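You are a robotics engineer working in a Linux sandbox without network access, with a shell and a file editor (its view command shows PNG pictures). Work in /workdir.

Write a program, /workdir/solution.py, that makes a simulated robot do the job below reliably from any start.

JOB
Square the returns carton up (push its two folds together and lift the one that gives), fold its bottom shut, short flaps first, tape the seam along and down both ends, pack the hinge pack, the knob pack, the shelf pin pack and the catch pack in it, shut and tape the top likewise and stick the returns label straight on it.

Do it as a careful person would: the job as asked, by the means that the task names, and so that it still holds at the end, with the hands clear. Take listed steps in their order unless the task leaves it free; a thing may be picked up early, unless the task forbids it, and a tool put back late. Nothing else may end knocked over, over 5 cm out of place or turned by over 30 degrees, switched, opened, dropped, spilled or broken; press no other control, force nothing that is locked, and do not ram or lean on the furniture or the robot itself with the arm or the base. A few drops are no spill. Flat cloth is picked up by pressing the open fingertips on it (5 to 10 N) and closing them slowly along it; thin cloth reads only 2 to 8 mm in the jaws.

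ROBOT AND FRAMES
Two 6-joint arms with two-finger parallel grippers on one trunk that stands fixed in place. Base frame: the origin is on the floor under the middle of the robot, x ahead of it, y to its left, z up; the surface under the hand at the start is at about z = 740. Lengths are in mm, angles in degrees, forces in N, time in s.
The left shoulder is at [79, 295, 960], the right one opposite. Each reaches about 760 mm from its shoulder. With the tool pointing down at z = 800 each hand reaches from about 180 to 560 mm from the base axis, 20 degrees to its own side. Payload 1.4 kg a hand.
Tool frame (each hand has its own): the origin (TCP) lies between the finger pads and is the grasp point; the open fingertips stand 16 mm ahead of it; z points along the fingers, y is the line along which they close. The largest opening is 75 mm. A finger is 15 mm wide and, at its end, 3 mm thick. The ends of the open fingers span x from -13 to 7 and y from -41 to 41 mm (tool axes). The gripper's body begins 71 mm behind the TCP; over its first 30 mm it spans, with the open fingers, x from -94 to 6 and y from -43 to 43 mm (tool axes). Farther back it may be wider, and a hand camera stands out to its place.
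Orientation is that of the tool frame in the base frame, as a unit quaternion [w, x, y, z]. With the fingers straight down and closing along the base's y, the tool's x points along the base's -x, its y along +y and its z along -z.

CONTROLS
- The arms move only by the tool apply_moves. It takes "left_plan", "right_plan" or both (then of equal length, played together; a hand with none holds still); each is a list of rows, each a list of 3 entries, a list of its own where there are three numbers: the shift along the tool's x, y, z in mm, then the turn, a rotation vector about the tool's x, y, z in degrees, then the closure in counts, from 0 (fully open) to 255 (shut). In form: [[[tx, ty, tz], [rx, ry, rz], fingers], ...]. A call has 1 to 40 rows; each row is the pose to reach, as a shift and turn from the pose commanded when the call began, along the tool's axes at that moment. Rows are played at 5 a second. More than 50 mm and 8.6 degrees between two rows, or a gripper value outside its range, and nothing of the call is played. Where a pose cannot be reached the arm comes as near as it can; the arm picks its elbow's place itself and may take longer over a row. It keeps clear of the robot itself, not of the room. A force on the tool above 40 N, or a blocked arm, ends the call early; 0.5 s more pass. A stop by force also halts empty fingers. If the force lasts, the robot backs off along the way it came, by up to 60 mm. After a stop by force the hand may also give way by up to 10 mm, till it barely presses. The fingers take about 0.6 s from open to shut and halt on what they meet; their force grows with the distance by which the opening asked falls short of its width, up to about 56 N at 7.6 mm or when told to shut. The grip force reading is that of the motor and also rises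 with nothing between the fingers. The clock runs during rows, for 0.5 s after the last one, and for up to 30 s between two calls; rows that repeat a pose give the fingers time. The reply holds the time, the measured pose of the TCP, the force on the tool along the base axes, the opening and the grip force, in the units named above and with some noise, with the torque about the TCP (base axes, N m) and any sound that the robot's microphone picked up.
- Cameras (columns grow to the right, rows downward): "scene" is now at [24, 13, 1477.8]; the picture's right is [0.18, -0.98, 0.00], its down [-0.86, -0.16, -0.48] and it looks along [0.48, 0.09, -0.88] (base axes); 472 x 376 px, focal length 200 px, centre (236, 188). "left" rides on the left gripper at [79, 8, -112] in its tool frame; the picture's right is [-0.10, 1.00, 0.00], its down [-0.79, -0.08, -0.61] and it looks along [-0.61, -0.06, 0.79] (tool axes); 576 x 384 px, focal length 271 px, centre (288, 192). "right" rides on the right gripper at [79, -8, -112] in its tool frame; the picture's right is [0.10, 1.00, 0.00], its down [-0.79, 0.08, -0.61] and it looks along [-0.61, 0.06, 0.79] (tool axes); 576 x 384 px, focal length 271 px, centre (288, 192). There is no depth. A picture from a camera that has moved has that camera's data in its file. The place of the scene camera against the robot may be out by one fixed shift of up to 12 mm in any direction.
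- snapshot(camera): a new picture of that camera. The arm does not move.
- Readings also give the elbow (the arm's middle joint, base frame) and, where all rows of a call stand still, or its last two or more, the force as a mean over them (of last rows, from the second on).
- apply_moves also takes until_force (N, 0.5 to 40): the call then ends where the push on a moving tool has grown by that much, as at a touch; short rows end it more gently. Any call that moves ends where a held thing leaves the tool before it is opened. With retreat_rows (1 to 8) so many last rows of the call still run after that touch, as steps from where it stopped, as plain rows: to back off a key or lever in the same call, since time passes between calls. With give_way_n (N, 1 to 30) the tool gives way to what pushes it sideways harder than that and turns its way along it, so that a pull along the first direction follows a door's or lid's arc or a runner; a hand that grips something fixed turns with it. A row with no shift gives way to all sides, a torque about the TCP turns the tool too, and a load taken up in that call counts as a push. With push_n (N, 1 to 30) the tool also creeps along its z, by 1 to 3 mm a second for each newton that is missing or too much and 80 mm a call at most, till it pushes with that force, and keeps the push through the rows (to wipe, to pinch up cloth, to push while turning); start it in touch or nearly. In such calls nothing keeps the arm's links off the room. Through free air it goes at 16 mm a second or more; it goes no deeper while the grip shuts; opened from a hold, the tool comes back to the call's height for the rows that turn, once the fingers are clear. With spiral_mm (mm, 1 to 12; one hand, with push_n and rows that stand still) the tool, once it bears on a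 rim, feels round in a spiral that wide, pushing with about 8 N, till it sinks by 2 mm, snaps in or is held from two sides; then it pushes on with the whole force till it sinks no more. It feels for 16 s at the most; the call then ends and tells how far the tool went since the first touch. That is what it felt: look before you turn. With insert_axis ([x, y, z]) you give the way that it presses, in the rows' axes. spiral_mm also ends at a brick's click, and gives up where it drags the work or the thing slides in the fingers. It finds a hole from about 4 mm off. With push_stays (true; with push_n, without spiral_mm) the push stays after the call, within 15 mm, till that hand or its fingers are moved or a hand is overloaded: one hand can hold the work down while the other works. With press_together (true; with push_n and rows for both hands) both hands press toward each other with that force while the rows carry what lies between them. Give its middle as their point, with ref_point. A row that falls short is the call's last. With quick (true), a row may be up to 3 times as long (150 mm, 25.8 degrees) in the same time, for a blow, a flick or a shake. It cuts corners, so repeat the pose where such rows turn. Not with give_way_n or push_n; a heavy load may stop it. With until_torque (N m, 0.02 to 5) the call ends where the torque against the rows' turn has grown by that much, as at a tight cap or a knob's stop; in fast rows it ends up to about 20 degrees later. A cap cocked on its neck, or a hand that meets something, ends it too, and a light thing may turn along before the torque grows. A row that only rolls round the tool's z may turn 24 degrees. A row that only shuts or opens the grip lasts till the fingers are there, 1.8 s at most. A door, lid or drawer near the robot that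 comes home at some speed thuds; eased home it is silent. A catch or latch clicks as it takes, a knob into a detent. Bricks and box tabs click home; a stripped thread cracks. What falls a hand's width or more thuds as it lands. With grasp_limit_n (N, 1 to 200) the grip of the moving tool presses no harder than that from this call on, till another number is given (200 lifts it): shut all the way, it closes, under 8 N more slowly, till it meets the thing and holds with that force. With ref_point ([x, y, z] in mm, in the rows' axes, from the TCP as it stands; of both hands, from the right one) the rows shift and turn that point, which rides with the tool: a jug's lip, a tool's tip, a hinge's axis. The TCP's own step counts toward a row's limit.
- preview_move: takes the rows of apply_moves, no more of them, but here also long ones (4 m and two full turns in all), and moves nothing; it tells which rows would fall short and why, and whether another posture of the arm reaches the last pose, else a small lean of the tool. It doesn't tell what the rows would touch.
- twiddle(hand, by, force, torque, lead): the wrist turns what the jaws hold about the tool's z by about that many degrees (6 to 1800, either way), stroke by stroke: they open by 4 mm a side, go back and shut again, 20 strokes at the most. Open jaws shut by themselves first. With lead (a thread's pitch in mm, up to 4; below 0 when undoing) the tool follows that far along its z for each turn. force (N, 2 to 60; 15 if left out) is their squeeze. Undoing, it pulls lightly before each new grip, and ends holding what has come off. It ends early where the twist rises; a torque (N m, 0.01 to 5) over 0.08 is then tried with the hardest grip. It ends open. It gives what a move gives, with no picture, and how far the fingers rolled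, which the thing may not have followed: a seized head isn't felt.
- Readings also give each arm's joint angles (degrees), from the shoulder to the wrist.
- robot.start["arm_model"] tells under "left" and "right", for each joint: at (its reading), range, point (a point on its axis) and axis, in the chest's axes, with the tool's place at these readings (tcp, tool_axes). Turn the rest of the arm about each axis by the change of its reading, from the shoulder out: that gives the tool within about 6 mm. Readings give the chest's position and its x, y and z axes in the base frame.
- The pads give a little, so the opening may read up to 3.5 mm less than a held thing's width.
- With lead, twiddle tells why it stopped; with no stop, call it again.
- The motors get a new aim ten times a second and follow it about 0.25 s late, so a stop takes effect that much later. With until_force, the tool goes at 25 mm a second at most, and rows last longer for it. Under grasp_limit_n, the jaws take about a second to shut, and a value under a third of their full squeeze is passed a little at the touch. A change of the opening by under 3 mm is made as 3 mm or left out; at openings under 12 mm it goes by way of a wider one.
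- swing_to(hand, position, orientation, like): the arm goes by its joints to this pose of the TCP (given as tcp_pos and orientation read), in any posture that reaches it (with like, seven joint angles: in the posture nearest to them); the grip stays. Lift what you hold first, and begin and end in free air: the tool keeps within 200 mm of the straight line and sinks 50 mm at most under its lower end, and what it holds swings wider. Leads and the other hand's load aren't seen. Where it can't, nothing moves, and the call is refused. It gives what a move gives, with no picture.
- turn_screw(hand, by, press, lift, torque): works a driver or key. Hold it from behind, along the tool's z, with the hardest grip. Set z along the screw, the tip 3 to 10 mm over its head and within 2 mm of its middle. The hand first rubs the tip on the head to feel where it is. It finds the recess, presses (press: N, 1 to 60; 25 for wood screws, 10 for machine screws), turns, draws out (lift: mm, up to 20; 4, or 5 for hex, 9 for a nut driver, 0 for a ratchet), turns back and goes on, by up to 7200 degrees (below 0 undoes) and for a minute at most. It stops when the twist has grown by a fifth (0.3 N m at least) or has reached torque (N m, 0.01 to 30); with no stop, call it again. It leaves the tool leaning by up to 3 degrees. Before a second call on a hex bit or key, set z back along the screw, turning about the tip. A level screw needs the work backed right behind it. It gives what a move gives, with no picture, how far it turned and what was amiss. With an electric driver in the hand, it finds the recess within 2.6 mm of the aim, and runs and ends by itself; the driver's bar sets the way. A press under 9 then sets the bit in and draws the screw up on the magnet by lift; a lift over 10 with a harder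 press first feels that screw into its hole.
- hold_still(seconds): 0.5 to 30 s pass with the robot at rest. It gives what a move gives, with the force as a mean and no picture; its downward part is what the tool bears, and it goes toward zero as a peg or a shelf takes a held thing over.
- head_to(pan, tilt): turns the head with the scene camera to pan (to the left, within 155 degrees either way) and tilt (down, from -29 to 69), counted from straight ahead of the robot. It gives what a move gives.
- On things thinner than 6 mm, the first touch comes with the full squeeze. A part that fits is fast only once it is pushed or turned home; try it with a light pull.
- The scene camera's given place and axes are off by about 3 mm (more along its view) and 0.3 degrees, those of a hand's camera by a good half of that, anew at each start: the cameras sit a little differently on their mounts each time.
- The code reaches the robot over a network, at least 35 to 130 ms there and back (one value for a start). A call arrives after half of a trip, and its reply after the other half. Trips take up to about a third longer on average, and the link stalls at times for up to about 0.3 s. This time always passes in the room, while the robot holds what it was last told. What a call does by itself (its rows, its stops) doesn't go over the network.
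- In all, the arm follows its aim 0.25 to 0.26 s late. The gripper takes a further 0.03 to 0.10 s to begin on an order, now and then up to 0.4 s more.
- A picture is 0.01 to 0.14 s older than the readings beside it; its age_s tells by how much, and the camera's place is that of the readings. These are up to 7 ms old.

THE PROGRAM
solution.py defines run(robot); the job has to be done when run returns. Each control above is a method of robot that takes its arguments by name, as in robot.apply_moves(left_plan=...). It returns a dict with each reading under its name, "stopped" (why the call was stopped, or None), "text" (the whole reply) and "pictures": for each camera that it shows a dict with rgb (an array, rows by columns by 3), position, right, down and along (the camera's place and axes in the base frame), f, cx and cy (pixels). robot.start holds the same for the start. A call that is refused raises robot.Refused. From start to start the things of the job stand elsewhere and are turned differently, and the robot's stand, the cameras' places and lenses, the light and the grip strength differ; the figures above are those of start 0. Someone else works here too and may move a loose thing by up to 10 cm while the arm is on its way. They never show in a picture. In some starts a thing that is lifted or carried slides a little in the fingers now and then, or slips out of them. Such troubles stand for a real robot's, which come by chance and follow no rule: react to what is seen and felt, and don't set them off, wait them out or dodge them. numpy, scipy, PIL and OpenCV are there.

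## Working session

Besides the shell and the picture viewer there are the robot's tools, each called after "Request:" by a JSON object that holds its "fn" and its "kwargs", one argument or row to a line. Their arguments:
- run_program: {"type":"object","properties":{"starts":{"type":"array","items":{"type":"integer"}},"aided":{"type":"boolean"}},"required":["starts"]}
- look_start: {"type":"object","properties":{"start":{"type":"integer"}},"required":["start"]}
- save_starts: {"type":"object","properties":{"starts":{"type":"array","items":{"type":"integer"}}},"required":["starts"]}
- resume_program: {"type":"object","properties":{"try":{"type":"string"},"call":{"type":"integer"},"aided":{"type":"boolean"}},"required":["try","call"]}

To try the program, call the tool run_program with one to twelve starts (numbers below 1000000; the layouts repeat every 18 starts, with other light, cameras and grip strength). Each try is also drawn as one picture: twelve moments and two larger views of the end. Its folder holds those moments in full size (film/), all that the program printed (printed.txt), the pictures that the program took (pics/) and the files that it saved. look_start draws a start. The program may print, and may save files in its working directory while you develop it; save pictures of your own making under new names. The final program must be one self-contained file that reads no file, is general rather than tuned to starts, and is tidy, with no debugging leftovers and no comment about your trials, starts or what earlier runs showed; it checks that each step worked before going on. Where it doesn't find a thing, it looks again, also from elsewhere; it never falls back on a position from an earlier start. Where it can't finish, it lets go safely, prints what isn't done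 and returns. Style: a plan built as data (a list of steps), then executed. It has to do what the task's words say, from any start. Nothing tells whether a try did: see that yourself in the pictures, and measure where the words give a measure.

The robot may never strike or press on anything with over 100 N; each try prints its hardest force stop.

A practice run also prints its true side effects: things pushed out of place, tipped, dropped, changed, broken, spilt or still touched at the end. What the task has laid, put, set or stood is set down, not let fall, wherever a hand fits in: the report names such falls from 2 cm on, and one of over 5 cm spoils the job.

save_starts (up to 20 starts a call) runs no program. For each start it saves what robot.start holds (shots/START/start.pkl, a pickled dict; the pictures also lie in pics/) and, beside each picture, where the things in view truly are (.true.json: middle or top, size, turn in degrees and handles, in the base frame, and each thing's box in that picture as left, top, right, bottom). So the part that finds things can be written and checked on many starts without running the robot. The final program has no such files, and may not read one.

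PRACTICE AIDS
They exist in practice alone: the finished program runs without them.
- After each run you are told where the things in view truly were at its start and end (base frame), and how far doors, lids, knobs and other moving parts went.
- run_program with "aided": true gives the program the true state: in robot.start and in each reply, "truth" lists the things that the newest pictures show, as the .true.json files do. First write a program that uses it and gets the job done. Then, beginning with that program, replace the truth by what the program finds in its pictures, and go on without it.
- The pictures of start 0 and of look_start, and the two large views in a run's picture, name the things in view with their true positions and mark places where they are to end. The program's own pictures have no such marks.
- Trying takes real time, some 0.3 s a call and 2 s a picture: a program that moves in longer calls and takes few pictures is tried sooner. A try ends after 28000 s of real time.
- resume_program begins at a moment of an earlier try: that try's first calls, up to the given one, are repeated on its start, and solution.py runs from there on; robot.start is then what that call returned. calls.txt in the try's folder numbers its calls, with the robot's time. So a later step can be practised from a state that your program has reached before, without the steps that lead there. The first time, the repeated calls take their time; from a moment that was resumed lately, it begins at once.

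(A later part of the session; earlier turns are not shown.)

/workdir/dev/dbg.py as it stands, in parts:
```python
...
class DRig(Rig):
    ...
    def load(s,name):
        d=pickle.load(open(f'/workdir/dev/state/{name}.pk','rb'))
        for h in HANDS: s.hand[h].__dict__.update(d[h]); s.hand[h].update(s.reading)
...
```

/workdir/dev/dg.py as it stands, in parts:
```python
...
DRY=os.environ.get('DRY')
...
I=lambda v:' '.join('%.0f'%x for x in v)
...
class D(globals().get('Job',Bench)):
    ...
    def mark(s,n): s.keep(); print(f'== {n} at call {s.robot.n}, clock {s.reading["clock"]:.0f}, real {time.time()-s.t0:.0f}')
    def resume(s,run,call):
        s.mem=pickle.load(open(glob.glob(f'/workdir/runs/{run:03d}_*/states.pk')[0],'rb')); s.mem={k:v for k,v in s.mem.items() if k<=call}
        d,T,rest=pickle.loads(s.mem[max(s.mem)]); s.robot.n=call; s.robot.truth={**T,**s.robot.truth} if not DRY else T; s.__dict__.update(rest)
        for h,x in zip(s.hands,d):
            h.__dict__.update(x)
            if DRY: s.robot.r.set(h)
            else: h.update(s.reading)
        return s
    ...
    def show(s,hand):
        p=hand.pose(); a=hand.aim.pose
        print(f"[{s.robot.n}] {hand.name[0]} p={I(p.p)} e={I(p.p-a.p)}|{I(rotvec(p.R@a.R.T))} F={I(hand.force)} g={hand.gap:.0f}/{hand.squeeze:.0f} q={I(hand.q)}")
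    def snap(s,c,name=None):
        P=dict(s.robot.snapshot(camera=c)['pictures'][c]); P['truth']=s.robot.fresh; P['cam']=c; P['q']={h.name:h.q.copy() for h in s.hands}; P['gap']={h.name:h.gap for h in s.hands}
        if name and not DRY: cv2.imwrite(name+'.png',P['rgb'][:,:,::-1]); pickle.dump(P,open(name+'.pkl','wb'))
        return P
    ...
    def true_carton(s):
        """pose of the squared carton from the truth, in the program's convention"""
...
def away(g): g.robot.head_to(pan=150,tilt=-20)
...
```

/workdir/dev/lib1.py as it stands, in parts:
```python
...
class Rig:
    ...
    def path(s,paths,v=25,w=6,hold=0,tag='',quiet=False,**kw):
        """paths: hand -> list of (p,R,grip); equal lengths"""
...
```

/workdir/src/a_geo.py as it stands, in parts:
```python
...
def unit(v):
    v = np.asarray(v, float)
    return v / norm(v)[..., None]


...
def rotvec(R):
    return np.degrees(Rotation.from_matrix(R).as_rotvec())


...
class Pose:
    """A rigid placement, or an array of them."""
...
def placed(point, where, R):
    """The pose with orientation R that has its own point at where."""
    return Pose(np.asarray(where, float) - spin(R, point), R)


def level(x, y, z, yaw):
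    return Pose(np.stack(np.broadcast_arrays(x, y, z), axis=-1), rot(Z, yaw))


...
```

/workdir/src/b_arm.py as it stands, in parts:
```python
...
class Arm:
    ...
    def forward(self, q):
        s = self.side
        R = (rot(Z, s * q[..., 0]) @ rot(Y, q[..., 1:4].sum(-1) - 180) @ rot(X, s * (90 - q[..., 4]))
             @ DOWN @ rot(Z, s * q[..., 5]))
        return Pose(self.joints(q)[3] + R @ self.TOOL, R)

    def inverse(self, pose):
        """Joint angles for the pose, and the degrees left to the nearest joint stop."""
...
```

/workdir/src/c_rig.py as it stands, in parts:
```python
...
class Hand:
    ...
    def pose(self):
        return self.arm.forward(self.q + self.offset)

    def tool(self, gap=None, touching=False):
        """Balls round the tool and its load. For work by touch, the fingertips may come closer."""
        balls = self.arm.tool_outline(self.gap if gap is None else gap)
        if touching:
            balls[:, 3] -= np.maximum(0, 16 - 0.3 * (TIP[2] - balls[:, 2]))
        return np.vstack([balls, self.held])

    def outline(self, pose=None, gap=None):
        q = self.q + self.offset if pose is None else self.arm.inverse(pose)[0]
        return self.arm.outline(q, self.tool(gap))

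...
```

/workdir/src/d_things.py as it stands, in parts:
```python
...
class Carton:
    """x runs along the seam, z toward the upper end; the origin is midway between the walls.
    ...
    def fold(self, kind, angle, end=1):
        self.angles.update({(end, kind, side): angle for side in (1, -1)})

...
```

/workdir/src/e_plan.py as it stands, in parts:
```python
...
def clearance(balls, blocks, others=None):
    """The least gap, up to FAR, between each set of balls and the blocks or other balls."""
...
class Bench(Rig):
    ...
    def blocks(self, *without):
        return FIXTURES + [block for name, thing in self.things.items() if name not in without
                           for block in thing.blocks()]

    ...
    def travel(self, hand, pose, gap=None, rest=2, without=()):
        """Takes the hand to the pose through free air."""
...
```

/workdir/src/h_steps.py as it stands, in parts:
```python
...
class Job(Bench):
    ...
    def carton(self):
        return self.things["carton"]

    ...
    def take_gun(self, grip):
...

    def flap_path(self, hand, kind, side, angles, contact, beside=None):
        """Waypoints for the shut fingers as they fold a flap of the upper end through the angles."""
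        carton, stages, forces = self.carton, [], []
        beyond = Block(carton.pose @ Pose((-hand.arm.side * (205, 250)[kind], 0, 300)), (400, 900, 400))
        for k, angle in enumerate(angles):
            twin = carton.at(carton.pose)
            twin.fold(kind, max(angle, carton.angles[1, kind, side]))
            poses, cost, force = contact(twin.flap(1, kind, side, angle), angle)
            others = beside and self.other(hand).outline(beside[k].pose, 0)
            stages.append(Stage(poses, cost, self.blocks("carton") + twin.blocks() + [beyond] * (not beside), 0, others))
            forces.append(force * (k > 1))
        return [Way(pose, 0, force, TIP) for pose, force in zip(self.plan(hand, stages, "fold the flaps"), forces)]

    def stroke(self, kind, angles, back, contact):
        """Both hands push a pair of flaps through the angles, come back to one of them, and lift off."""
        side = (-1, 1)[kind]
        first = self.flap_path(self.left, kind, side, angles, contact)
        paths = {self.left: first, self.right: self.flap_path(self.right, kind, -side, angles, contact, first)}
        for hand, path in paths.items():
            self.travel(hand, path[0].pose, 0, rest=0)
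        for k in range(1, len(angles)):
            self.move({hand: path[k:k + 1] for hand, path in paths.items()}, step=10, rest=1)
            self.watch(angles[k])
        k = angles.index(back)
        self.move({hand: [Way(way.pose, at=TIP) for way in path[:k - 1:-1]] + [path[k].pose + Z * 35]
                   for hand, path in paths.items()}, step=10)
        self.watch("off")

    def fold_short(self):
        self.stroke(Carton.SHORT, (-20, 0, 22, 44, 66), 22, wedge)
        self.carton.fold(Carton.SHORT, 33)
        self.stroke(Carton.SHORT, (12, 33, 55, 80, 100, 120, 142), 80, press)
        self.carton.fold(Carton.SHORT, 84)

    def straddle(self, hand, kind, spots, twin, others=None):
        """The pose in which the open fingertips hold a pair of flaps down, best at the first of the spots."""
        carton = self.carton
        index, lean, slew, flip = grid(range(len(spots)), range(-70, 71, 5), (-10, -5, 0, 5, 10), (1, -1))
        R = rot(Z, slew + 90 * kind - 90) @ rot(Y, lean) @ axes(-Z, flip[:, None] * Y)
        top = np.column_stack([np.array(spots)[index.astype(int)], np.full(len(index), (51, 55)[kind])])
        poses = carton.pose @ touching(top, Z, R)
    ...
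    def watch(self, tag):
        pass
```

View /workdir/v/a.png

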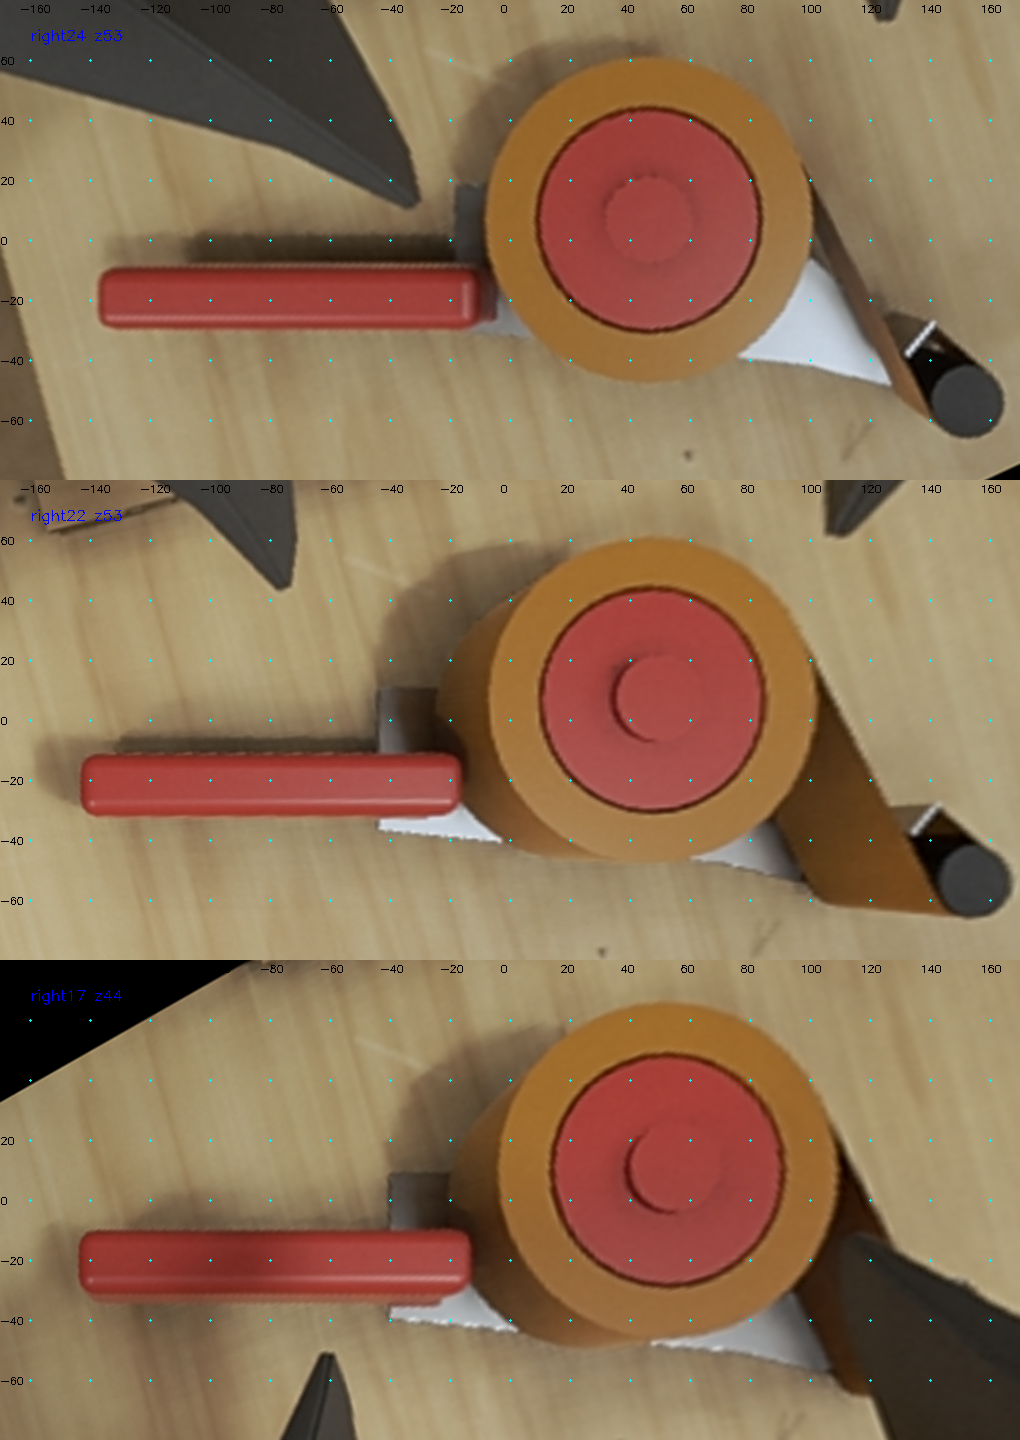

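View /workdir/v/b.png

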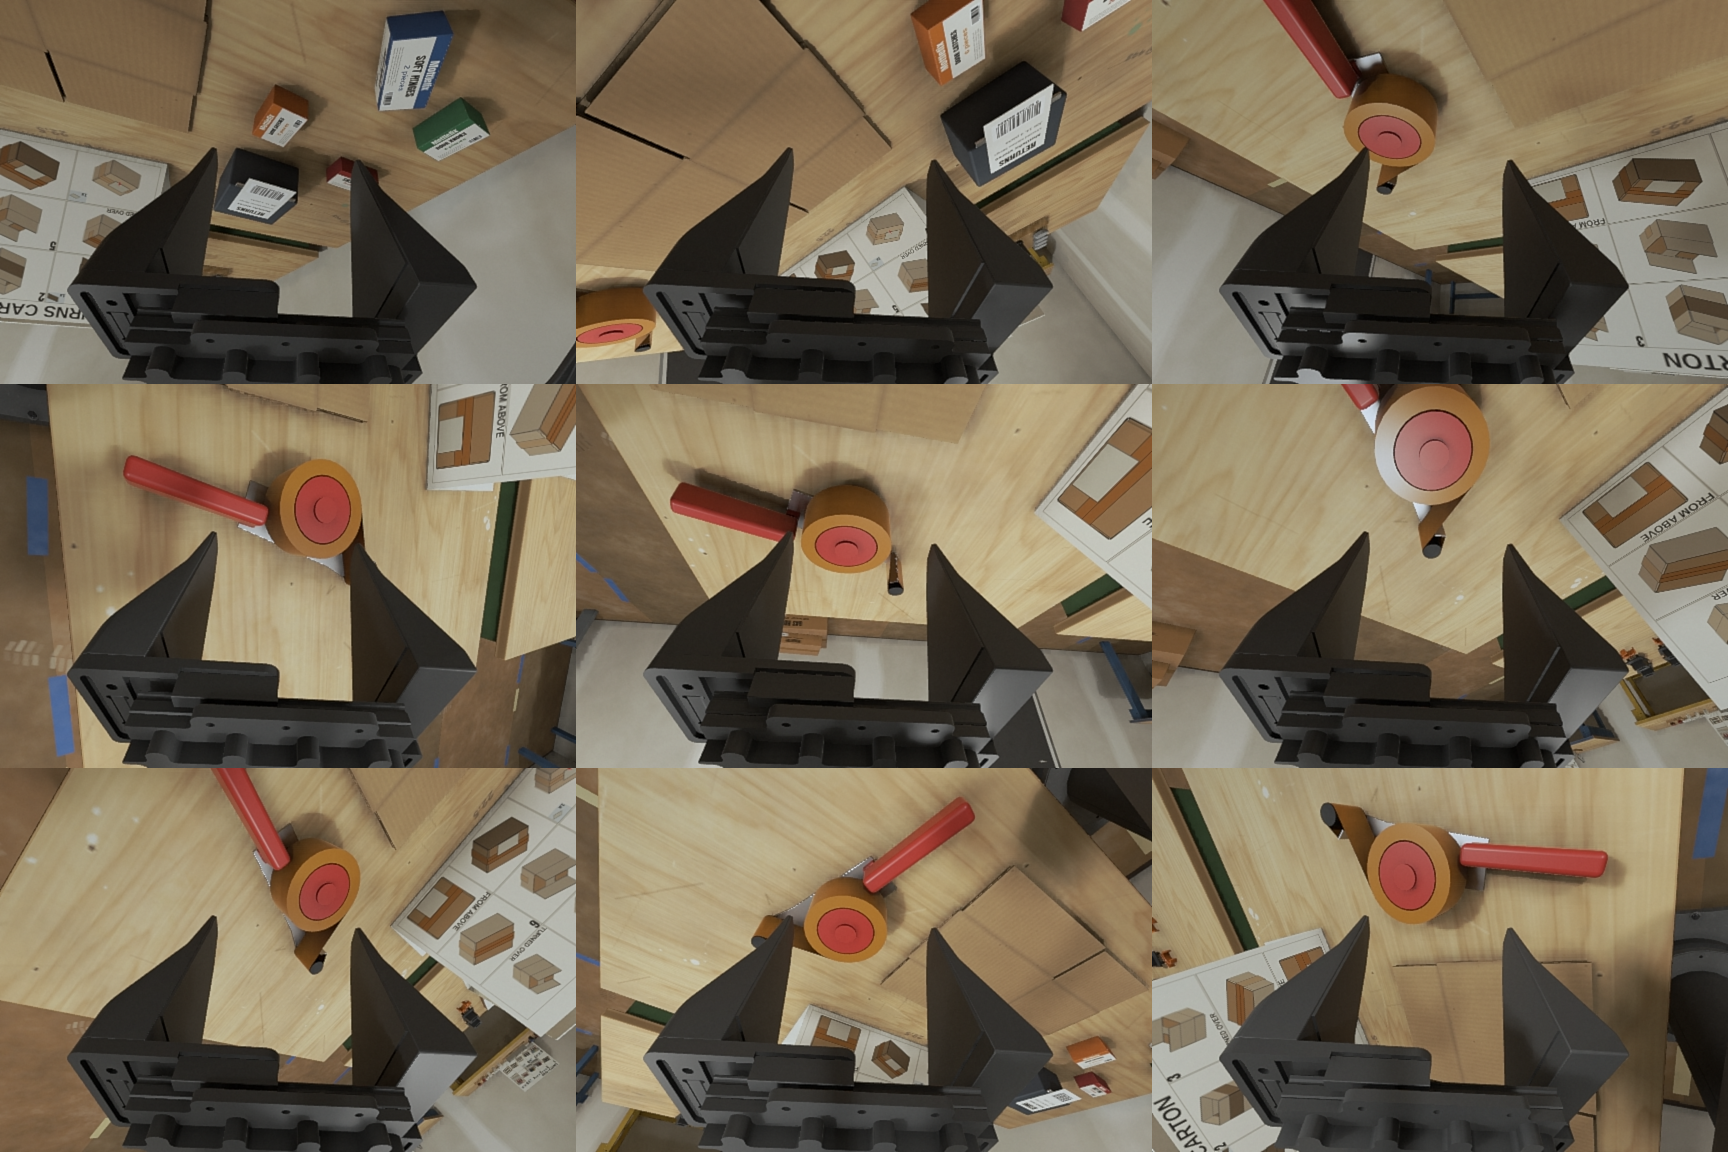

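```bash
cd /workdir; python3 - <<'E'
s=open('src/h_steps.py').read()
s=s.replace("""            self.watch("off")

    def standby""","""            self.watch("off")

    def crease_long(self):
        self.stroke(Carton.LONG, (8, 32, 52, 72, 91), 52, press)
        self.carton.fold(Carton.LONG, 50)

    # ------------------------------------------------------------ taping

    def gun_at(self, s, z, tilt, swing=0, bank=0):
        \"\"\"The tool's pose that has the roller at s along the seam and at height z, the handle tilted ahead.\"\"\"
        R = rot(Z, swing) @ rot(X, bank) @ rot(Y, -np.asarray(tilt)) @ np.column_stack([-Z, X, -Y])
        return self.carton.pose @ placed(Gun.ROLLER, (s, 0, z), R) @ self.grip

    def standby""")
open('src/h_steps.py','w').write(s)
E
cat > solution.py <<'E'
import sys; sys.path.insert(0,'/workdir/dev')
from dg import *
def run(robot):
    g=D(robot,5).resume(58,131)
    g.carton.pose=g.true_carton(); g.carton.fold(1,35)
    g.crease_long(); g.mark('creased')
    g.carton.pose=g.true_carton()
    g.travel(g.left,g.standby(g.left))
    g.take_gun(g.WORK_GRIP); g.mark('gun')
    A=g.right.arm
    for s,z,l in [(145,-5,0),(126,-5,0),(126,51,0),(110,67,0),(110,67,20),(0,67,0),(0,67,30),(-110,67,30),(-110,67,55),(-126,-5,58),(-126,-5,35)]:
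        q,r=A.inverse(g.gun_at(s,z,l)); print(s,z,l,I(q),int(r),int(clearance(A.outline(q,g.right.tool()),g.blocks('carton'))))
    g.travel(g.right,g.gun_at(170,-5,3)); g.snap('right','r0'); g.snap('scene','s0'); g.mark('ready')
    away(g)
E
./dr | cut -c1-170
```

```text
  plan l fold the flaps: cost 11 room 19 19 17 19 22 clear 40 19 16 16 15
  plan r fold the flaps: cost 4 room 42 44 44 42 40 clear 40 19 16 16 16
  !! room left -1.0
== creased at call 138, clock 16, real 4
== gun at call 143, clock 31, real 4
145 -5 0 -9 -21 143 -26 61 -3 31 40
126 -5 0 -5 -24 145 -25 65 -2 30 40
126 51 0 -5 -26 133 -11 65 -2 42 40
110 67 0 -2 -28 130 -7 69 -2 44 40
110 67 20 22 -31 133 -7 94 -20 41 40
0 67 0 28 -31 132 -6 98 1 43 40
0 67 30 57 -18 128 -15 130 -26 46 40
-110 67 30 72 -0 113 -15 145 -24 33 39
-110 67 55 79 19 105 -28 154 -49 24 4
-126 -5 58 81 32 108 -43 156 -52 22 -5
-126 -5 35 75 12 119 -33 148 -28 29 24
== ready at call 147, clock 37, real 4
```

```bash
cd /workdir; python3 - <<'E'
s=open('src/h_steps.py').read()
s=s.replace("def flap_path(self, hand, kind, side, angles, contact, beside=None):","def flap_path(self, hand, kind, side, angles, back, contact, beside=None):")
s=s.replace("""twin.blocks() + [beyond] * (not beside), 0, others))""","""twin.blocks() + [beyond] * (not beside), 0, others,
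                                shifts=[Z * 35] * (angle == back)))""")
s=s.replace("self.flap_path(self.left, kind, side, angles, contact)","self.flap_path(self.left, kind, side, angles, back, contact)")
s=s.replace("self.flap_path(self.right, kind, -side, angles, contact, first)","self.flap_path(self.right, kind, -side, angles, back, contact, first)")
open('src/h_steps.py','w').write(s)
E
./dr | cut -c1-170 | head -4
```

```text
  plan l fold the flaps: cost 10 room 17 18 18 18 19 clear 38 16 16 16 16
  plan r fold the flaps: cost 9 room 30 31 31 29 26 clear 40 19 16 16 13
== creased at call 138, clock 16, real 5
== gun at call 143, clock 32, real 5
```

Request:
{"fn": "resume_program", "kwargs": {
  "try": "058_start5",
  "call": 131,
  "aided": true
}}

```text
start 5: the program ran to its end; ended at 285 s after 24 calls; force stops 0; side effects: rc gun is still touched; picture: runs/059_start5/film.png
truly, at the start (base frame, mm): returns carton middle [393.0, -97.0, 742.0], turned -90.0 degrees; hinge pack middle [292.0, 218.0, 760.0], turned 31.0 degrees; returns carton inside top [346.0, -97.0, 823.0], turned -90.0 degrees; knob pack middle [344.0, 339.0, 759.0], turned 170.0 degrees; shelf pin pack middle [500.0, 291.0, 755.0], turned 85.0 degrees; catch pack middle [422.0, 123.0, 757.0], turned 173.0 degrees; returns label middle [558.0, 144.0, 815.0], turned -94.0 degrees; returns carton left bottom flap middle [304.0, -67.0, 748.0], turned to 0.0 degrees (shut 90.0, open 0.0); returns carton front bottom flap middle [300.0, -97.0, 742.0], turned to 0.0 degrees (shut 90.0, open 0.0); returns carton left wall middle [394.0, -67.0, 748.0], turned to 2.0 degrees (shut 90.0, open 0.0); returns carton back bottom flap middle [299.0, -257.0, 751.0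], turned to 0.0 degrees (shut 90.0, open 0.0); returns carton back wall middle [393.0, -257.0, 751.0], turned to 178.0 degrees (shut 90.0, open 0.0); returns carton left top flap middle [483.0, -67.0, 748.0], turned to 0.0 degrees (shut 90.0, open 0.0); returns carton front top flap middle [487.0, -97.0, 742.0], turned to 0.0 degrees (shut 90.0, open 0.0); returns carton back top flap middle [487.0, -257.0, 751.0], turned to 0.0 degrees (shut 90.0, open 0.0); label feeder middle [583.0, 142.0, 777.0], turned -94.0 degrees
truly, at the end (base frame, mm): returns carton middle [295.0, -159.0, 874.0], turned -70.0 degrees; red tape gun middle [429.0, -325.0, 997.0], turned -94.0 degrees; returns carton right bottom flap middle [396.0, -198.0, 925.0], turned to 87.1 degrees (shut 90.0, open 0.0); returns carton right wall middle [410.0, -237.0, 874.0], turned to 89.7 degrees (shut 90.0, open 0.0); returns carton front bottom flap middle [322.0, -149.0, 955.0], turned to 45.8 degrees (shut 90.0, open 0.0); returns carton back bottom flap middle [421.0, -114.0, 955.0], turned to 46.8 degrees (shut 90.0, open 0.0); returns carton back wall middle [449.0, -104.0, 874.0], turned to 90.3 degrees (shut 90.0, open 0.0); returns carton left bottom flap middle [348.0, -64.0, 925.0], turned to 87.0 degrees (shut 90.0, open 0.0); returns carton left wall middle [334.0, -26.0, 874.0], turned to 89.7 degrees (shut 90.0, open 0.0); carton leaflet middle [745.0, -219.0, 873.0], turned -85.0 degrees
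truly, parts that move: returns carton left bottom flap turns from 90 (shut) to 0 (open) degrees: 0 at the start, 0 to 97.6 on the way, 87 at the end; returns carton front bottom flap turns from 90 (shut) to 0 (open) degrees: 0 at the start, -1.5 to 89.8 on the way, 45.8 at the end; returns carton left wall turns from 90 (shut) to 0 (open) degrees: 2 at the start, 2 to 89.9 on the way, 89.7 at the end; returns carton back bottom flap turns from 90 (shut) to 0 (open) degrees: 0 at the start, -1.8 to 90.3 on the way, 46.8 at the end; returns carton back wall turns from 90 (shut) to 0 (open) degrees: 178 at the start, 90.1 to 178 on the way, 90.3 at the end; returns carton left top flap turns from 90 (shut) to 0 (open) degrees: 0 at the start, 0 to 1.3 on the way, 1.3 at the end; returns carton front top flap turns from 90 (shut) to 0 (open) degrees: 0 at the start, -1.1 to 2.1 on the way, 0.8 at the end; returns carton back top flap turns from 90 (shut) to 0 (open) degrees: 0 at the start, 0 to 2.9 on the way, 1.6 at the end
```

```bash
cd /workdir; ./lg; d=$(ls -d runs/* | tail -1); python3 -c "
import cv2,numpy as np
a=cv2.imread('$d/r0.png');b=cv2.imread('$d/s0.png')
b=cv2.resize(b,None,fx=384/376,fy=384/376)
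cv2.imwrite('v/b.png',cv2.resize(np.hstack([a,b]),None,fx=1.3,fy=1.3))"
```

```text
/workdir/runs/059_start5
   ## 136 32 mid 376 -129 874 yaw -70 z 0 0 100 dz 0 lw 89.7 F 1 0 -2 | -2 -1 -1 bb=34 Fb=35 lb=86 rb=86
   ## 138 52 mid 369 -132 874 yaw -70 z 0 0 100 dz 0 lw 89.8 F -2 2 0 | -3 1 4 bb=50 Fb=52 lb=87 rb=87
   ## 140 72 mid 372 -131 874 yaw -70 z 0 0 100 dz 0 lw 89.9 F -3 4 4 | -4 -2 4 bb=69 Fb=72 lb=89 rb=89
   ## 142 91 mid 371 -131 874 yaw -70 z 0 0 100 dz 0 lw 89.9 F 3 -0 9 | -2 -1 6 bb=90 Fb=90 lb=90 rb=90
   ## 144 off mid 372 -131 874 yaw -70 z 0 0 100 dz 0 lw 89.7 F -4 2 -1 | 1 -1 -2 bb=47 Fb=46 lb=87 rb=87
== creased at call 144, clock 258, real 26
== gun at call 150, clock 275, real 42
145 -5 0 -13 -24 145 -25 57 -3 30 40
126 -5 0 -9 -27 146 -24 61 -3 28 40
126 51 0 -9 -29 134 -10 61 -3 40 40
110 67 0 -5 -31 132 -5 65 -2 43 40
110 67 20 20 -36 135 -5 92 -20 40 40
0 67 0 26 -35 134 -3 96 1 41 40
0 67 30 58 -23 131 -13 131 -26 43 40
-110 67 30 74 -4 117 -15 146 -24 31 29
-110 67 55 81 16 110 -29 155 -49 22 -3
-126 -5 58 83 29 112 -44 157 -52 20 -12
-126 -5 35 77 8 124 -33 150 -28 28 15
== ready at call 154, clock 282, real 52
```

View /workdir/v/b.png

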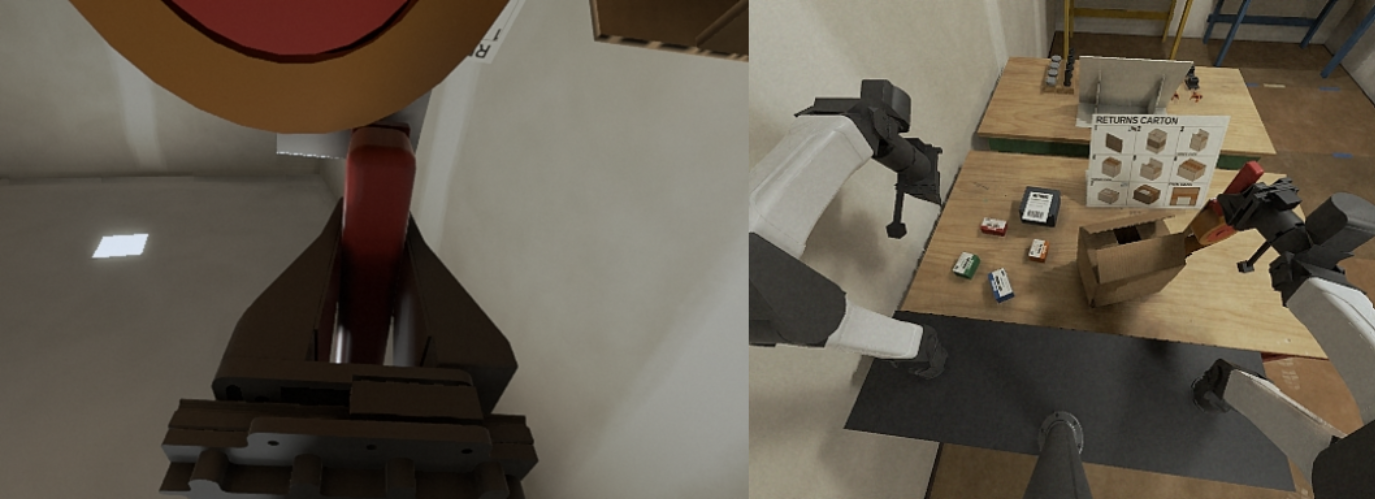

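```bash
cd /workdir/dev; cat st.py | head -30; python3 - <<'E'
from dg import *
import builtins; print=builtins.print
for n in ('r0','s0'):
    P=pickle.load(open(f'../runs/059_start5/{n}.pkl','rb'))
    for k,t in P['truth'].items():
        if 'gun' in k or k=='returns carton': print(n,t)
    print(P['q'])
m=pickle.load(open('../runs/059_start5/states.pk','rb')); d,T,rest=pickle.loads(m[154])
h=d[1]; A=h['arm']; now=A.forward(h['q']+h['offset']); G=now@rest['grip'].inv(); print('gun by hand',G.p,G.R, 'aim',(h['aim'].pose@rest['grip'].inv()).p)
E
```

```text
from dbg import *
from shape import *
def dump(g,*words):
    g.snap('scene')
    for k,t in g.robot.fresh.items():
        if any(w in k for w in words): print('    ',k[8:],{a:b for a,b in t.items() if a in('centre','top','pivot','axis','now','yaw','tilt')})
def lean(toward,deg,side):
    """tool pointing down, its tip leaning toward a direction, closing axis near side"""
    return axes(-Z*cosd(deg)+unit(toward)*sind(deg),side)
def look(g,n=None): g.snap('scene',n); g.state(n or '')
def sq_ways(c,yaw):
    u=rot(Z,yaw)@X; c=vec(c[0],c[1],TABLE)
    A=c-u*110+Z*4; C=c+u*270+Z*9.6
    Rl=lean(u,35,-u); nl=vec(-1,-3,16); nr=vec(-1,-15,16)
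    l=lambda d,z=0,f=0:Way(placed(nl,A-u*d+Z*z,Rl),0,u*f,at=nl)
    def r(th,d=0,z=0,f=0,down=0):
        R=lean(-u,np.interp(th,(20,88,170),(30,10,10)),-u)
        return Way(placed(nr,C+u*(d+160*(cosd(th+2)-1))+Z*(z-5.6+160*sind(th+2)),R),30,-u*f-Z*down,at=nr)
    return l,r
def square(g,c,yaw):
    l,r=sq_ways(c,yaw)
    g.move({'left':[l(12,150),l(12,25)],'right':[r(0,10,150),r(0,10,25)]},rest=2)
    g.move({'left':[l(12),l(-4)],'right':[r(0,10),r(0,-4)]},step=4,rest=2)
    st=((0,16),(3,18),(8,18),(14,16),(25,12),(40,8),(55,5),(70,4),(80,3),(86,3))
    g.move({'left':[l(0,0,f*.9) for th,f in st[:4]],'right':[r(th,0,0,f) for th,f in st[:4]]},step=5,rest=1)
    g.move({'left':[l(0,0,f*.9) for th,f in st[4:]],'right':[r(th,0,0,f) for th,f in st[4:]]},step=8,rest=1)
    return l,r
def overfold(g,l,r,s):
    g.move({'left':[l(-s,0,3)]*3,'right':[r(86,s,0,3),r(95,s,-2,3),r(105,s,-3,3,5)]},step=10,rest=1)
    g.go('left',l(-s+20,10),l(-s+60,160),l(-s+120,200))
r0 {'name': 'returns carton', 'centre': [295.0, -159.0, 874.0], 'size': [220.0, 106.0, 4.0], 'yaw': -70.0, 'tilt': 90, 'foot_top_z': [821.0, 927.0]}
r0 {'name': 'red tape gun', 'centre': [429.0, -325.0, 997.0], 'size': [307.0, 125.0, 58.0], 'yaw': -95.0, 'tilt': 90, 'foot_top_z': [843.0, 1152.0], 'handles': [[423.0, -307.0, 1091.0]]}
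{'left': array([-5.9,  0. , 95.1, 62.6, 89.1,  1.9]), 'right': array([-15.6, -23. , 143.6, -21.3,  53.8,  -4.7])}
s0 {'name': 'returns carton', 'centre': [295.0, -159.0, 874.0], 'size': [220.0, 106.0, 4.0], 'yaw': -70.0, 'tilt': 90, 'foot_top_z': [821.0, 927.0]}
s0 {'name': 'red tape gun', 'centre': [429.0, -325.0, 997.0], 'size': [307.0, 125.0, 58.0], 'yaw': -94.0, 'tilt': 90, 'foot_top_z': [843.0, 1152.0], 'handles': [[423.0, -307.0, 1091.0]]}
{'left': array([-5.9,  0. , 95.1, 62.6, 89.1,  1.9]), 'right': array([-15.6, -23. , 143.6, -21.3,  53.8,  -4.7])}
gun by hand [ 439.5 -331.1 1007.2] [[-0.   0.3 -0.9]
 [-0.  -0.9 -0.3]
 [-1.   0.   0. ]] aim [ 443.9 -331.4 1012.4]
```

```bash
cd /workdir/dev; python3 - <<'E'
from dg import *
import builtins; print=builtins.print
import lay
for n in range(18):
    t=lay.load(n).get('red tape gun')
    if t: print(n,t, level(*t['centre'],t['yaw']).inv()@vec(*t['handles'][0]))
E
cat >> dg.py <<'E'
def _true_gun(s):
    hand=s.right; G=hand.pose()@s.grip.inv()
    if DRY: return G
    s.snap('right'); t=s.robot.fresh['red tape gun']; c=vec(*t['centre']); d=vec(*t['handles'][0])-c
    R=Rotation.align_vectors([unit(d)],[unit(G.R@vec(-94,-18.5,0))])[0].as_matrix()@G.R
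    return Pose(c,R)
def _fix_grip(s):
    G=s.true_gun(); new=G.inv()@s.right.pose(); print('   grip fix',I((s.grip@new.inv()).p),I(rotvec((s.grip@new.inv()).R))); s.grip=new
D.true_gun=_true_gun; D.fix_grip=_fix_grip
E
```

```text
8 {'name': 'red tape gun', 'centre': [482.0, -421.0, 769.0], 'size': [307.0, 125.0, 58.0], 'yaw': 19.0, 'tilt': 0, 'foot_top_z': [740.0, 798.0], 'handles': [[399.0, -468.0, 769.0]], 'box': [356, 224, 401, 281]} [-93.8 -17.4   0. ]
```

```bash
cd /workdir; cat > solution.py <<'E'
import sys; sys.path.insert(0,'/workdir/dev')
from dg import *
def run(robot):
    g=D(robot,5).resume(59,154); L,R=g.hands
    g.carton.pose=g.true_carton(); g.fix_grip(); c=g.carton
    twin=c.at(c.pose); twin.fold(1,90)
    hold=g.straddle(L,1,[(x,0) for x in (-70,-60,-80,-50)],twin,R.outline(g.gun_at(30,67,0)))
    print(I(hold.R[:,2]*10),I(hold.R[:,0]*10))
    g.travel(L,hold+Z*70,75)
    g.go(L,hold+Z*40,Way(hold+Z*15,push=-8*Z,at=TIP),Way(hold,push=-18*Z,at=TIP),step=8,rest=2); g.watch('held'); g.show(L)
    c.pose=g.true_carton(); g.mark('held')
    at=g.grip.inv()@Gun.ROLLER
    def w(s,z,l,fs=0,fz=0): return Way(g.gun_at(s,z,l),0,c.pose.R@vec(fs,0,fz),at)
    def rep(tag):
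        G=g.true_gun(); g.watch(tag); print('      roller',I(c.pose.inv()@(G@Gun.ROLLER)),'F',I(c.pose.R.T@R.force), [k for k in g.robot.fresh if 'tape' in k and 'gun' not in k])
    for k,a in enumerate([(145,-15,3),(126,-15,3,-6),(126,10,3,-6,1),(126,35,3,-6,1),(126,51,3,-5,1),(122,62,3,-5,-2),(110,67,3,-2,-6),(80,67,3,-2,-6),(50,67,3,-2,-6)]):
        g.go(R,w(*a),step=8,rest=2); rep(a)
    g.snap('left','l0'); g.snap('scene','s0'); g.mark('t')
    away(g)
E
./dr | cut -c1-170
```

```text
   grip fix 0 0 0 0 -0 0
  plan l hold the flaps down: cost 2 room 37 clear 40
1 -4 -9 -3 9 -4
[156] l p=335 -41 928 e=-11 17 -19|5 3 0 F=-0 0 -1 g=75/0 q=49 30 78 57 82 -17
== held at call 156, clock 8, real 1
      roller 155 15 2 F -1 -1 1 []
      roller 86 5 -3 F -1 -1 1 []
      roller 87 8 26 F -1 -1 1 []
      roller 87 7 51 F -1 -1 1 []
      roller 95 9 68 F -1 -1 1 []
      roller 88 1 69 F -1 -1 1 []
      roller 98 -5 63 F -1 -1 1 []
      roller 68 -5 63 F -1 -1 1 []
      roller 39 -4 63 F -1 -1 1 []
== t at call 167, clock 24, real 1
```

Request:
{"fn": "resume_program", "kwargs": {
  "try": "059_start5",
  "call": 154,
  "aided": true
}}

```text
start 5: the program ran to its end; ended at 313 s after 36 calls; force stops 0; side effects: returns back bottom is still touched; returns front bottom is still touched; rc gun is still touched; picture: runs/060_start5/film.png
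truly, at the start (base frame, mm): returns carton middle [393.0, -97.0, 742.0], turned -90.0 degrees; hinge pack middle [292.0, 218.0, 760.0], turned 31.0 degrees; returns carton inside top [346.0, -97.0, 823.0], turned -90.0 degrees; knob pack middle [344.0, 339.0, 759.0], turned 170.0 degrees; shelf pin pack middle [500.0, 291.0, 755.0], turned 85.0 degrees; catch pack middle [422.0, 123.0, 757.0], turned 173.0 degrees; returns label middle [558.0, 144.0, 815.0], turned -94.0 degrees; returns carton left bottom flap middle [304.0, -67.0, 748.0], turned to 0.0 degrees (shut 90.0, open 0.0); returns carton front bottom flap middle [300.0, -97.0, 742.0], turned to 0.0 degrees (shut 90.0, open 0.0); returns carton left wall middle [394.0, -67.0, 748.0], turned to 2.0 degrees (shut 90.0, open 0.0); returns carton back bottom flap middle [299.0, -257.0, 751.0], turned to 0.0 degrees (shut 90.0, open 0.0); returns carton back wall middle [393.0, -257.0, 751.0], turned to 178.0 degrees (shut 90.0, open 0.0); returns carton left top flap middle [483.0, -67.0, 748.0], turned to 0.0 degrees (shut 90.0, open 0.0); returns carton front top flap middle [487.0, -97.0, 742.0], turned to 0.0 degrees (shut 90.0, open 0.0); returns carton back top flap middle [487.0, -257.0, 751.0], turned to 0.0 degrees (shut 90.0, open 0.0); label feeder middle [583.0, 142.0, 777.0], turned -94.0 degrees
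truly, at the end (base frame, mm): returns carton middle [293.0, -159.0, 874.0], turned -70.0 degrees; returns carton inside top [370.0, -131.0, 921.0], turned -70.0 degrees; returns carton left bottom flap middle [346.0, -64.0, 923.0], turned to 90.0 degrees (shut 90.0, open 0.0); returns carton left wall middle [332.0, -26.0, 874.0], turned to 89.8 degrees (shut 90.0, open 0.0); red tape gun middle [398.0, -214.0, 1085.0], turned -71.0 degrees; returns carton front bottom flap middle [332.0, -145.0, 927.0], turned to 90.3 degrees (shut 90.0, open 0.0); returns carton back bottom flap middle [409.0, -117.0, 927.0], turned to 90.3 degrees (shut 90.0, open 0.0); returns carton back wall middle [447.0, -103.0, 874.0], turned to 90.2 degrees (shut 90.0, open 0.0); returns carton left top flap middle [332.0, -27.0, 784.0], turned to 1.3 degrees (shut 90.0, open 0.0); returns carton right wall middle [409.0, -236.0, 874.0], turned to 89.8 degrees (shut 90.0, open 0.0)
truly, parts that move: returns carton left bottom flap turns from 90 (shut) to 0 (open) degrees: 0 at the start, 0 to 90 on the way, 90 at the end; returns carton front bottom flap turns from 90 (shut) to 0 (open) degrees: 0 at the start, 0 to 90.3 on the way, 90.3 at the end; returns carton left wall turns from 90 (shut) to 0 (open) degrees: 2 at the start, 2 to 89.9 on the way, 89.8 at the end; returns carton back bottom flap turns from 90 (shut) to 0 (open) degrees: 0 at the start, 0 to 90.3 on the way, 90.3 at the end; returns carton back wall turns from 90 (shut) to 0 (open) degrees: 178 at the start, 90.1 to 178 on the way, 90.2 at the end; returns carton left top flap turns from 90 (shut) to 0 (open) degrees: 0 at the start, 0 to 1.3 on the way, 1.3 at the end; returns carton front top flap turns from 90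 (shut) to 0 (open) degrees: 0 at the start, -1.1 to 1 on the way, 0.9 at the end; returns carton back top flap turns from 90 (shut) to 0 (open) degrees: 0 at the start, 0 to 2.9 on the way, 1.2 at the end
```

```bash
cd /workdir; cat > dev/two.py <<'E'
import cv2,numpy as np,sys,glob
d=sorted(glob.glob('/workdir/runs/*'))[-1]; s=float(sys.argv[1]); ims=[]
for n in sys.argv[2:]:
    a=cv2.imread(f'{d}/{n}.png'); k=384*s/a.shape[0]; ims.append(cv2.resize(a,None,fx=k,fy=k,interpolation=cv2.INTER_CUBIC if k>1 else cv2.INTER_AREA))
rows=[np.hstack(ims[i:i+3]) for i in range(0,len(ims),3)]; w=max(r.shape[1] for r in rows)
cv2.imwrite('/workdir/v/b.png',np.vstack([np.pad(r,((0,0),(0,w-r.shape[1]),(0,0))) for r in rows]))
E
./lg; python3 dev/two.py 1.3 l0 s0
```

```text
/workdir/runs/060_start5
   grip fix 10 -9 8 -0 1 -1
1 -4 -9 -3 9 -4
   ## 159 held mid 369 -131 874 yaw -71 z 0 0 100 dz 0 lw 89.8 F -2 2 20 | 2 -0 -4 bb=90 Fb=90 lb=90 rb=90
[159] l p=347 -53 943 e=-1 4 -3|1 1 0 F=-2 2 20 g=74/0 q=49 29 77 54 80 -19
== held at call 160, clock 290, real 15
   ## 163 (145, -15, 3) mid 369 -131 874 yaw -71 z 0 0 100 dz 0 lw 89.8 F -3 2 20 | 1 -1 -6 bb=90 Fb=90 lb=90 rb=90
      roller 142 1 -13 F 1 1 -6 []
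   ## 166 (126, -15, 3, -6) mid 369 -131 874 yaw -71 z 0 0 100 dz 0 lw 89.8 F -2 3 20 | 4 -6 -3 bb=90 Fb=90 lb=90 rb=90
      roller 124 -1 -13 F 7 2 -3 []
    TEXT 167 ['heard: rip'] 
   ## 169 (126, 10, 3, -6, 1) mid 369 -131 874 yaw -71 z 0 0 100 dz 0 lw 89.8 F -2 2 20 | 2 -4 -6 bb=90 Fb=90 lb=90 rb=90
      roller 126 2 13 F 4 0 -6 []
    TEXT 170 ['heard: rip'] 
   ## 172 (126, 35, 3, -6, 1) mid 369 -131 874 yaw -71 z 0 0 100 dz 0 lw 89.8 F -3 1 20 | 2 -4 -7 bb=90 Fb=90 lb=90 rb=90
      roller 124 3 38 F 5 1 -7 []
   ## 175 (126, 51, 3, -5, 1) mid 369 -131 874 yaw -71 z 0 0 100 dz 0 lw 89.8 F -2 3 20 | 2 -3 -3 bb=90 Fb=90 lb=90 rb=90
      roller 122 4 58 F 4 0 -3 []
    TEXT 176 ['heard: rip'] 
   ## 178 (122, 62, 3, -5, -2) mid 369 -131 874 yaw -71 z 0 0 100 dz 0 lw 89.8 F -2 2 21 | 1 0 -3 bb=90 Fb=90 lb=90 rb=90
      roller 91 -1 69 F 0 1 -3 []
    TEXT 179 ['heard: rip'] 
   ## 181 (110, 67, 3, -2, -6) mid 369 -131 874 yaw -71 z 0 0 100 dz 0 lw 89.8 F -1 3 20 | 0 0 -2 bb=90 Fb=90 lb=90 rb=90
      roller 89 -3 67 F -0 0 -2 []
   ## 184 (80, 67, 3, -2, -6) mid 369 -131 874 yaw -71 z 0 0 100 dz 0 lw 89.8 F -1 1 20 | 2 -0 1 bb=90 Fb=90 lb=90 rb=90
      roller 68 -3 68 F 1 2 1 []
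    TEXT 185 ['heard: rip'] 
   ## 187 (50, 67, 3, -2, -6) mid 369 -131 874 yaw -71 z 0 0 100 dz 0 lw 89.8 F -2 2 20 | 1 -1 2 bb=90 Fb=90 lb=90 rb=90
      roller 46 -2 67 F 1 0 2 []
== t at call 189, clock 309, real 58
```

View /workdir/v/b.png

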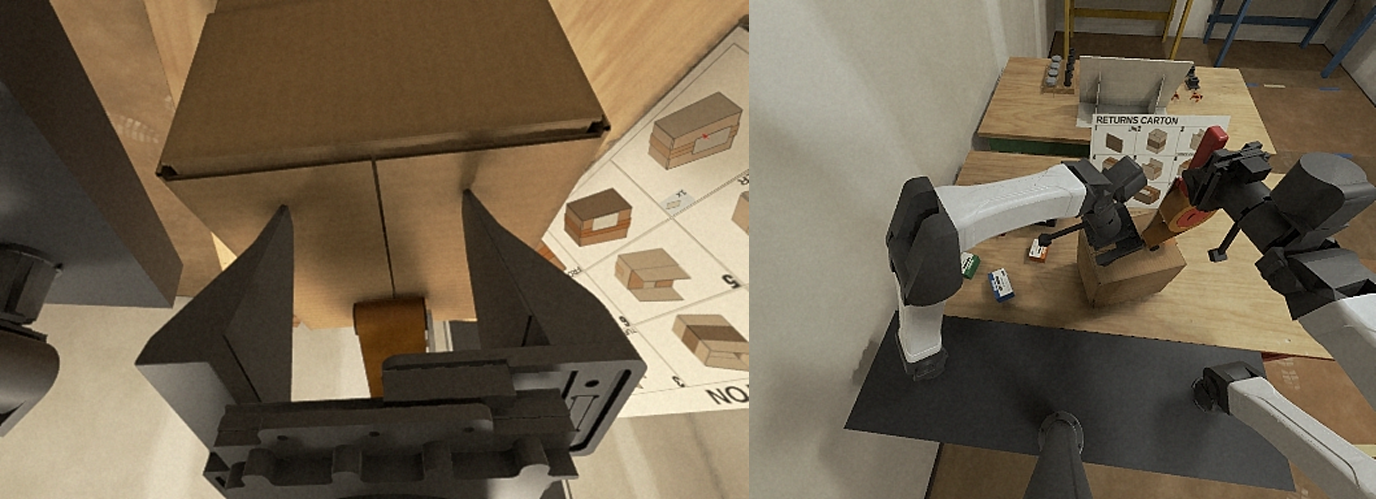

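```bash
cd /workdir; cat > solution.py <<'E'
import sys; sys.path.insert(0,'/workdir/dev')
from dg import *
def run(robot):
    g=D(robot,5).resume(60,189); L,R=g.hands; c=g.carton; c.fold(1,90)
    hold=L.aim.pose
    g.go(L,Way(hold),hold+Z*30,hold+Z*70,step=10,rest=1); g.watch('released'); g.snap('left','l0')
    g.travel(L,L.arm.forward(vec(-35,0,95,60,90,0)))
    at=g.grip.inv()@Gun.ROLLER
    def w(s,z,l,fs=0,fz=0,b=0): return Way(g.gun_at(s,z,l,0,b),0,c.pose.R@vec(fs,0,fz),at)
    def rep(tag):
        G=g.true_gun(); g.watch(tag); print('      roller',I(c.pose.inv()@(G@Gun.ROLLER)),'F',I(c.pose.R.T@R.force), [k for k in g.robot.fresh if 'tape' in k and 'gun' not in k],int(clearance(R.arm.outline(R.arm.inverse(R.aim.pose)[0],R.tool()),FIXTURES)))
    for k,a in enumerate([(0,67,20,0,-6),(-50,67,38,0,-6),(-100,67,50,0,-6,-3),(-120,63,52,0,-3,-5),(-126,51,52,1,-1,-6),(-126,25,52,2,-1,-7),(-126,-5,52,2,-1,-8),(-126,-5,44,2,-1,-8),(-130,-8,36,2,-1,-8),(-136,-12,28,2,-1,-8),(-160,-20,28,0,0,-8)]):
        g.go(R,w(*a),step=8,turn=4,rest=2); rep(a)
        if k==6: g.mark('down')
    g.snap('scene','s0'); g.mark('t')
    away(g)
E
./dr | cut -c1-170
```

```text
      roller 0 -2 65 F -1 -1 1 [] 40
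      roller -58 1 64 F -1 -1 1 [] 40
      roller -113 3 60 F -1 -1 1 [] 12
      roller -124 2 64 F -1 -1 1 [] 6
      roller -116 -1 62 F -1 -1 1 [] 6
      roller -109 -3 40 F -1 -1 1 [] 8
      roller -109 -3 10 F -1 -1 1 [] 11
== down at call 199, clock 26, real 0
      roller -107 -2 8 F -1 -1 1 [] 21
      roller -110 -1 4 F -1 -1 1 [] 33
      roller -116 1 -2 F -1 -1 1 [] 40
      roller -158 6 -11 F -1 -1 1 [] 36
== t at call 204, clock 33, real 0
```

Request:
{"fn": "resume_program", "kwargs": {
  "try": "060_start5",
  "call": 189,
  "aided": true
}}

```text
start 5: the program ran to its end; ended at 351 s after 39 calls; force stops 0; side effects: rc gun is still touched; rc gun does not stay where it was left; picture: runs/061_start5/film.png
truly, at the start (base frame, mm): returns carton middle [393.0, -97.0, 742.0], turned -90.0 degrees; hinge pack middle [292.0, 218.0, 760.0], turned 31.0 degrees; returns carton inside top [346.0, -97.0, 823.0], turned -90.0 degrees; knob pack middle [344.0, 339.0, 759.0], turned 170.0 degrees; shelf pin pack middle [500.0, 291.0, 755.0], turned 85.0 degrees; catch pack middle [422.0, 123.0, 757.0], turned 173.0 degrees; returns label middle [558.0, 144.0, 815.0], turned -94.0 degrees; returns carton left bottom flap middle [304.0, -67.0, 748.0], turned to 0.0 degrees (shut 90.0, open 0.0); returns carton front bottom flap middle [300.0, -97.0, 742.0], turned to 0.0 degrees (shut 90.0, open 0.0); returns carton left wall middle [394.0, -67.0, 748.0], turned to 2.0 degrees (shut 90.0, open 0.0); returns carton back bottom flap middle [299.0, -257.0, 751.0], turned to 0.0 degrees (shut 90.0, open 0.0); returns carton back wall middle [393.0, -257.0, 751.0], turned to 178.0 degrees (shut 90.0, open 0.0); returns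 carton left top flap middle [483.0, -67.0, 748.0], turned to 0.0 degrees (shut 90.0, open 0.0); returns carton front top flap middle [487.0, -97.0, 742.0], turned to 0.0 degrees (shut 90.0, open 0.0); returns carton back top flap middle [487.0, -257.0, 751.0], turned to 0.0 degrees (shut 90.0, open 0.0); label feeder middle [583.0, 142.0, 777.0], turned -94.0 degrees
truly, at the end (base frame, mm): returns carton middle [305.0, -208.0, 874.0], turned -70.0 degrees; returns carton inside top [382.0, -179.0, 921.0], turned -70.0 degrees; shelf pin pack middle [500.0, 291.0, 755.0], turned 85.0 degrees; red tape gun middle [338.0, 18.0, 1053.0], turned -82.0 degrees; returns carton left bottom flap middle [358.0, -113.0, 923.0], turned to 90.0 degrees (shut 90.0, open 0.0); returns carton left wall middle [344.0, -75.0, 874.0], turned to 89.8 degrees (shut 90.0, open 0.0); returns carton back bottom flap middle [421.0, -166.0, 927.0], turned to 90.2 degrees (shut 90.0, open 0.0); returns carton front bottom flap middle [344.0, -194.0, 927.0], turned to 90.2 degrees (shut 90.0, open 0.0); returns carton back wall middle [459.0, -151.0, 874.0], turned to 90.2 degrees (shut 90.0, open 0.0); returns carton right wall middle [421.0, -284.0, 874.0], turned to 89.8 degrees (shut 90.0, open 0.0)
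truly, parts that move: returns carton left bottom flap turns from 90 (shut) to 0 (open) degrees: 0 at the start, 0 to 90 on the way, 90 at the end; returns carton front bottom flap turns from 90 (shut) to 0 (open) degrees: 0 at the start, 0 to 90.3 on the way, 90.2 at the end; returns carton left wall turns from 90 (shut) to 0 (open) degrees: 2 at the start, 2 to 89.8 on the way, 89.8 at the end; returns carton back bottom flap turns from 90 (shut) to 0 (open) degrees: 0 at the start, 0 to 90.3 on the way, 90.2 at the end; returns carton back wall turns from 90 (shut) to 0 (open) degrees: 178 at the start, 90.2 to 178 on the way, 90.2 at the end; returns carton left top flap turns from 90 (shut) to 0 (open) degrees: 0 at the start, 0 to 1.3 on the way, 1.3 at the end; returns carton front top flap turns from 90 (shut) to 0 (open) degrees: 0 at the start, -0.1 to 1 on the way, -0.1 at the end; returns carton back top flap turns from 90 (shut) to 0 (open) degrees: 0 at the start, 0 to 1.6 on the way, 1.2 at the end
```

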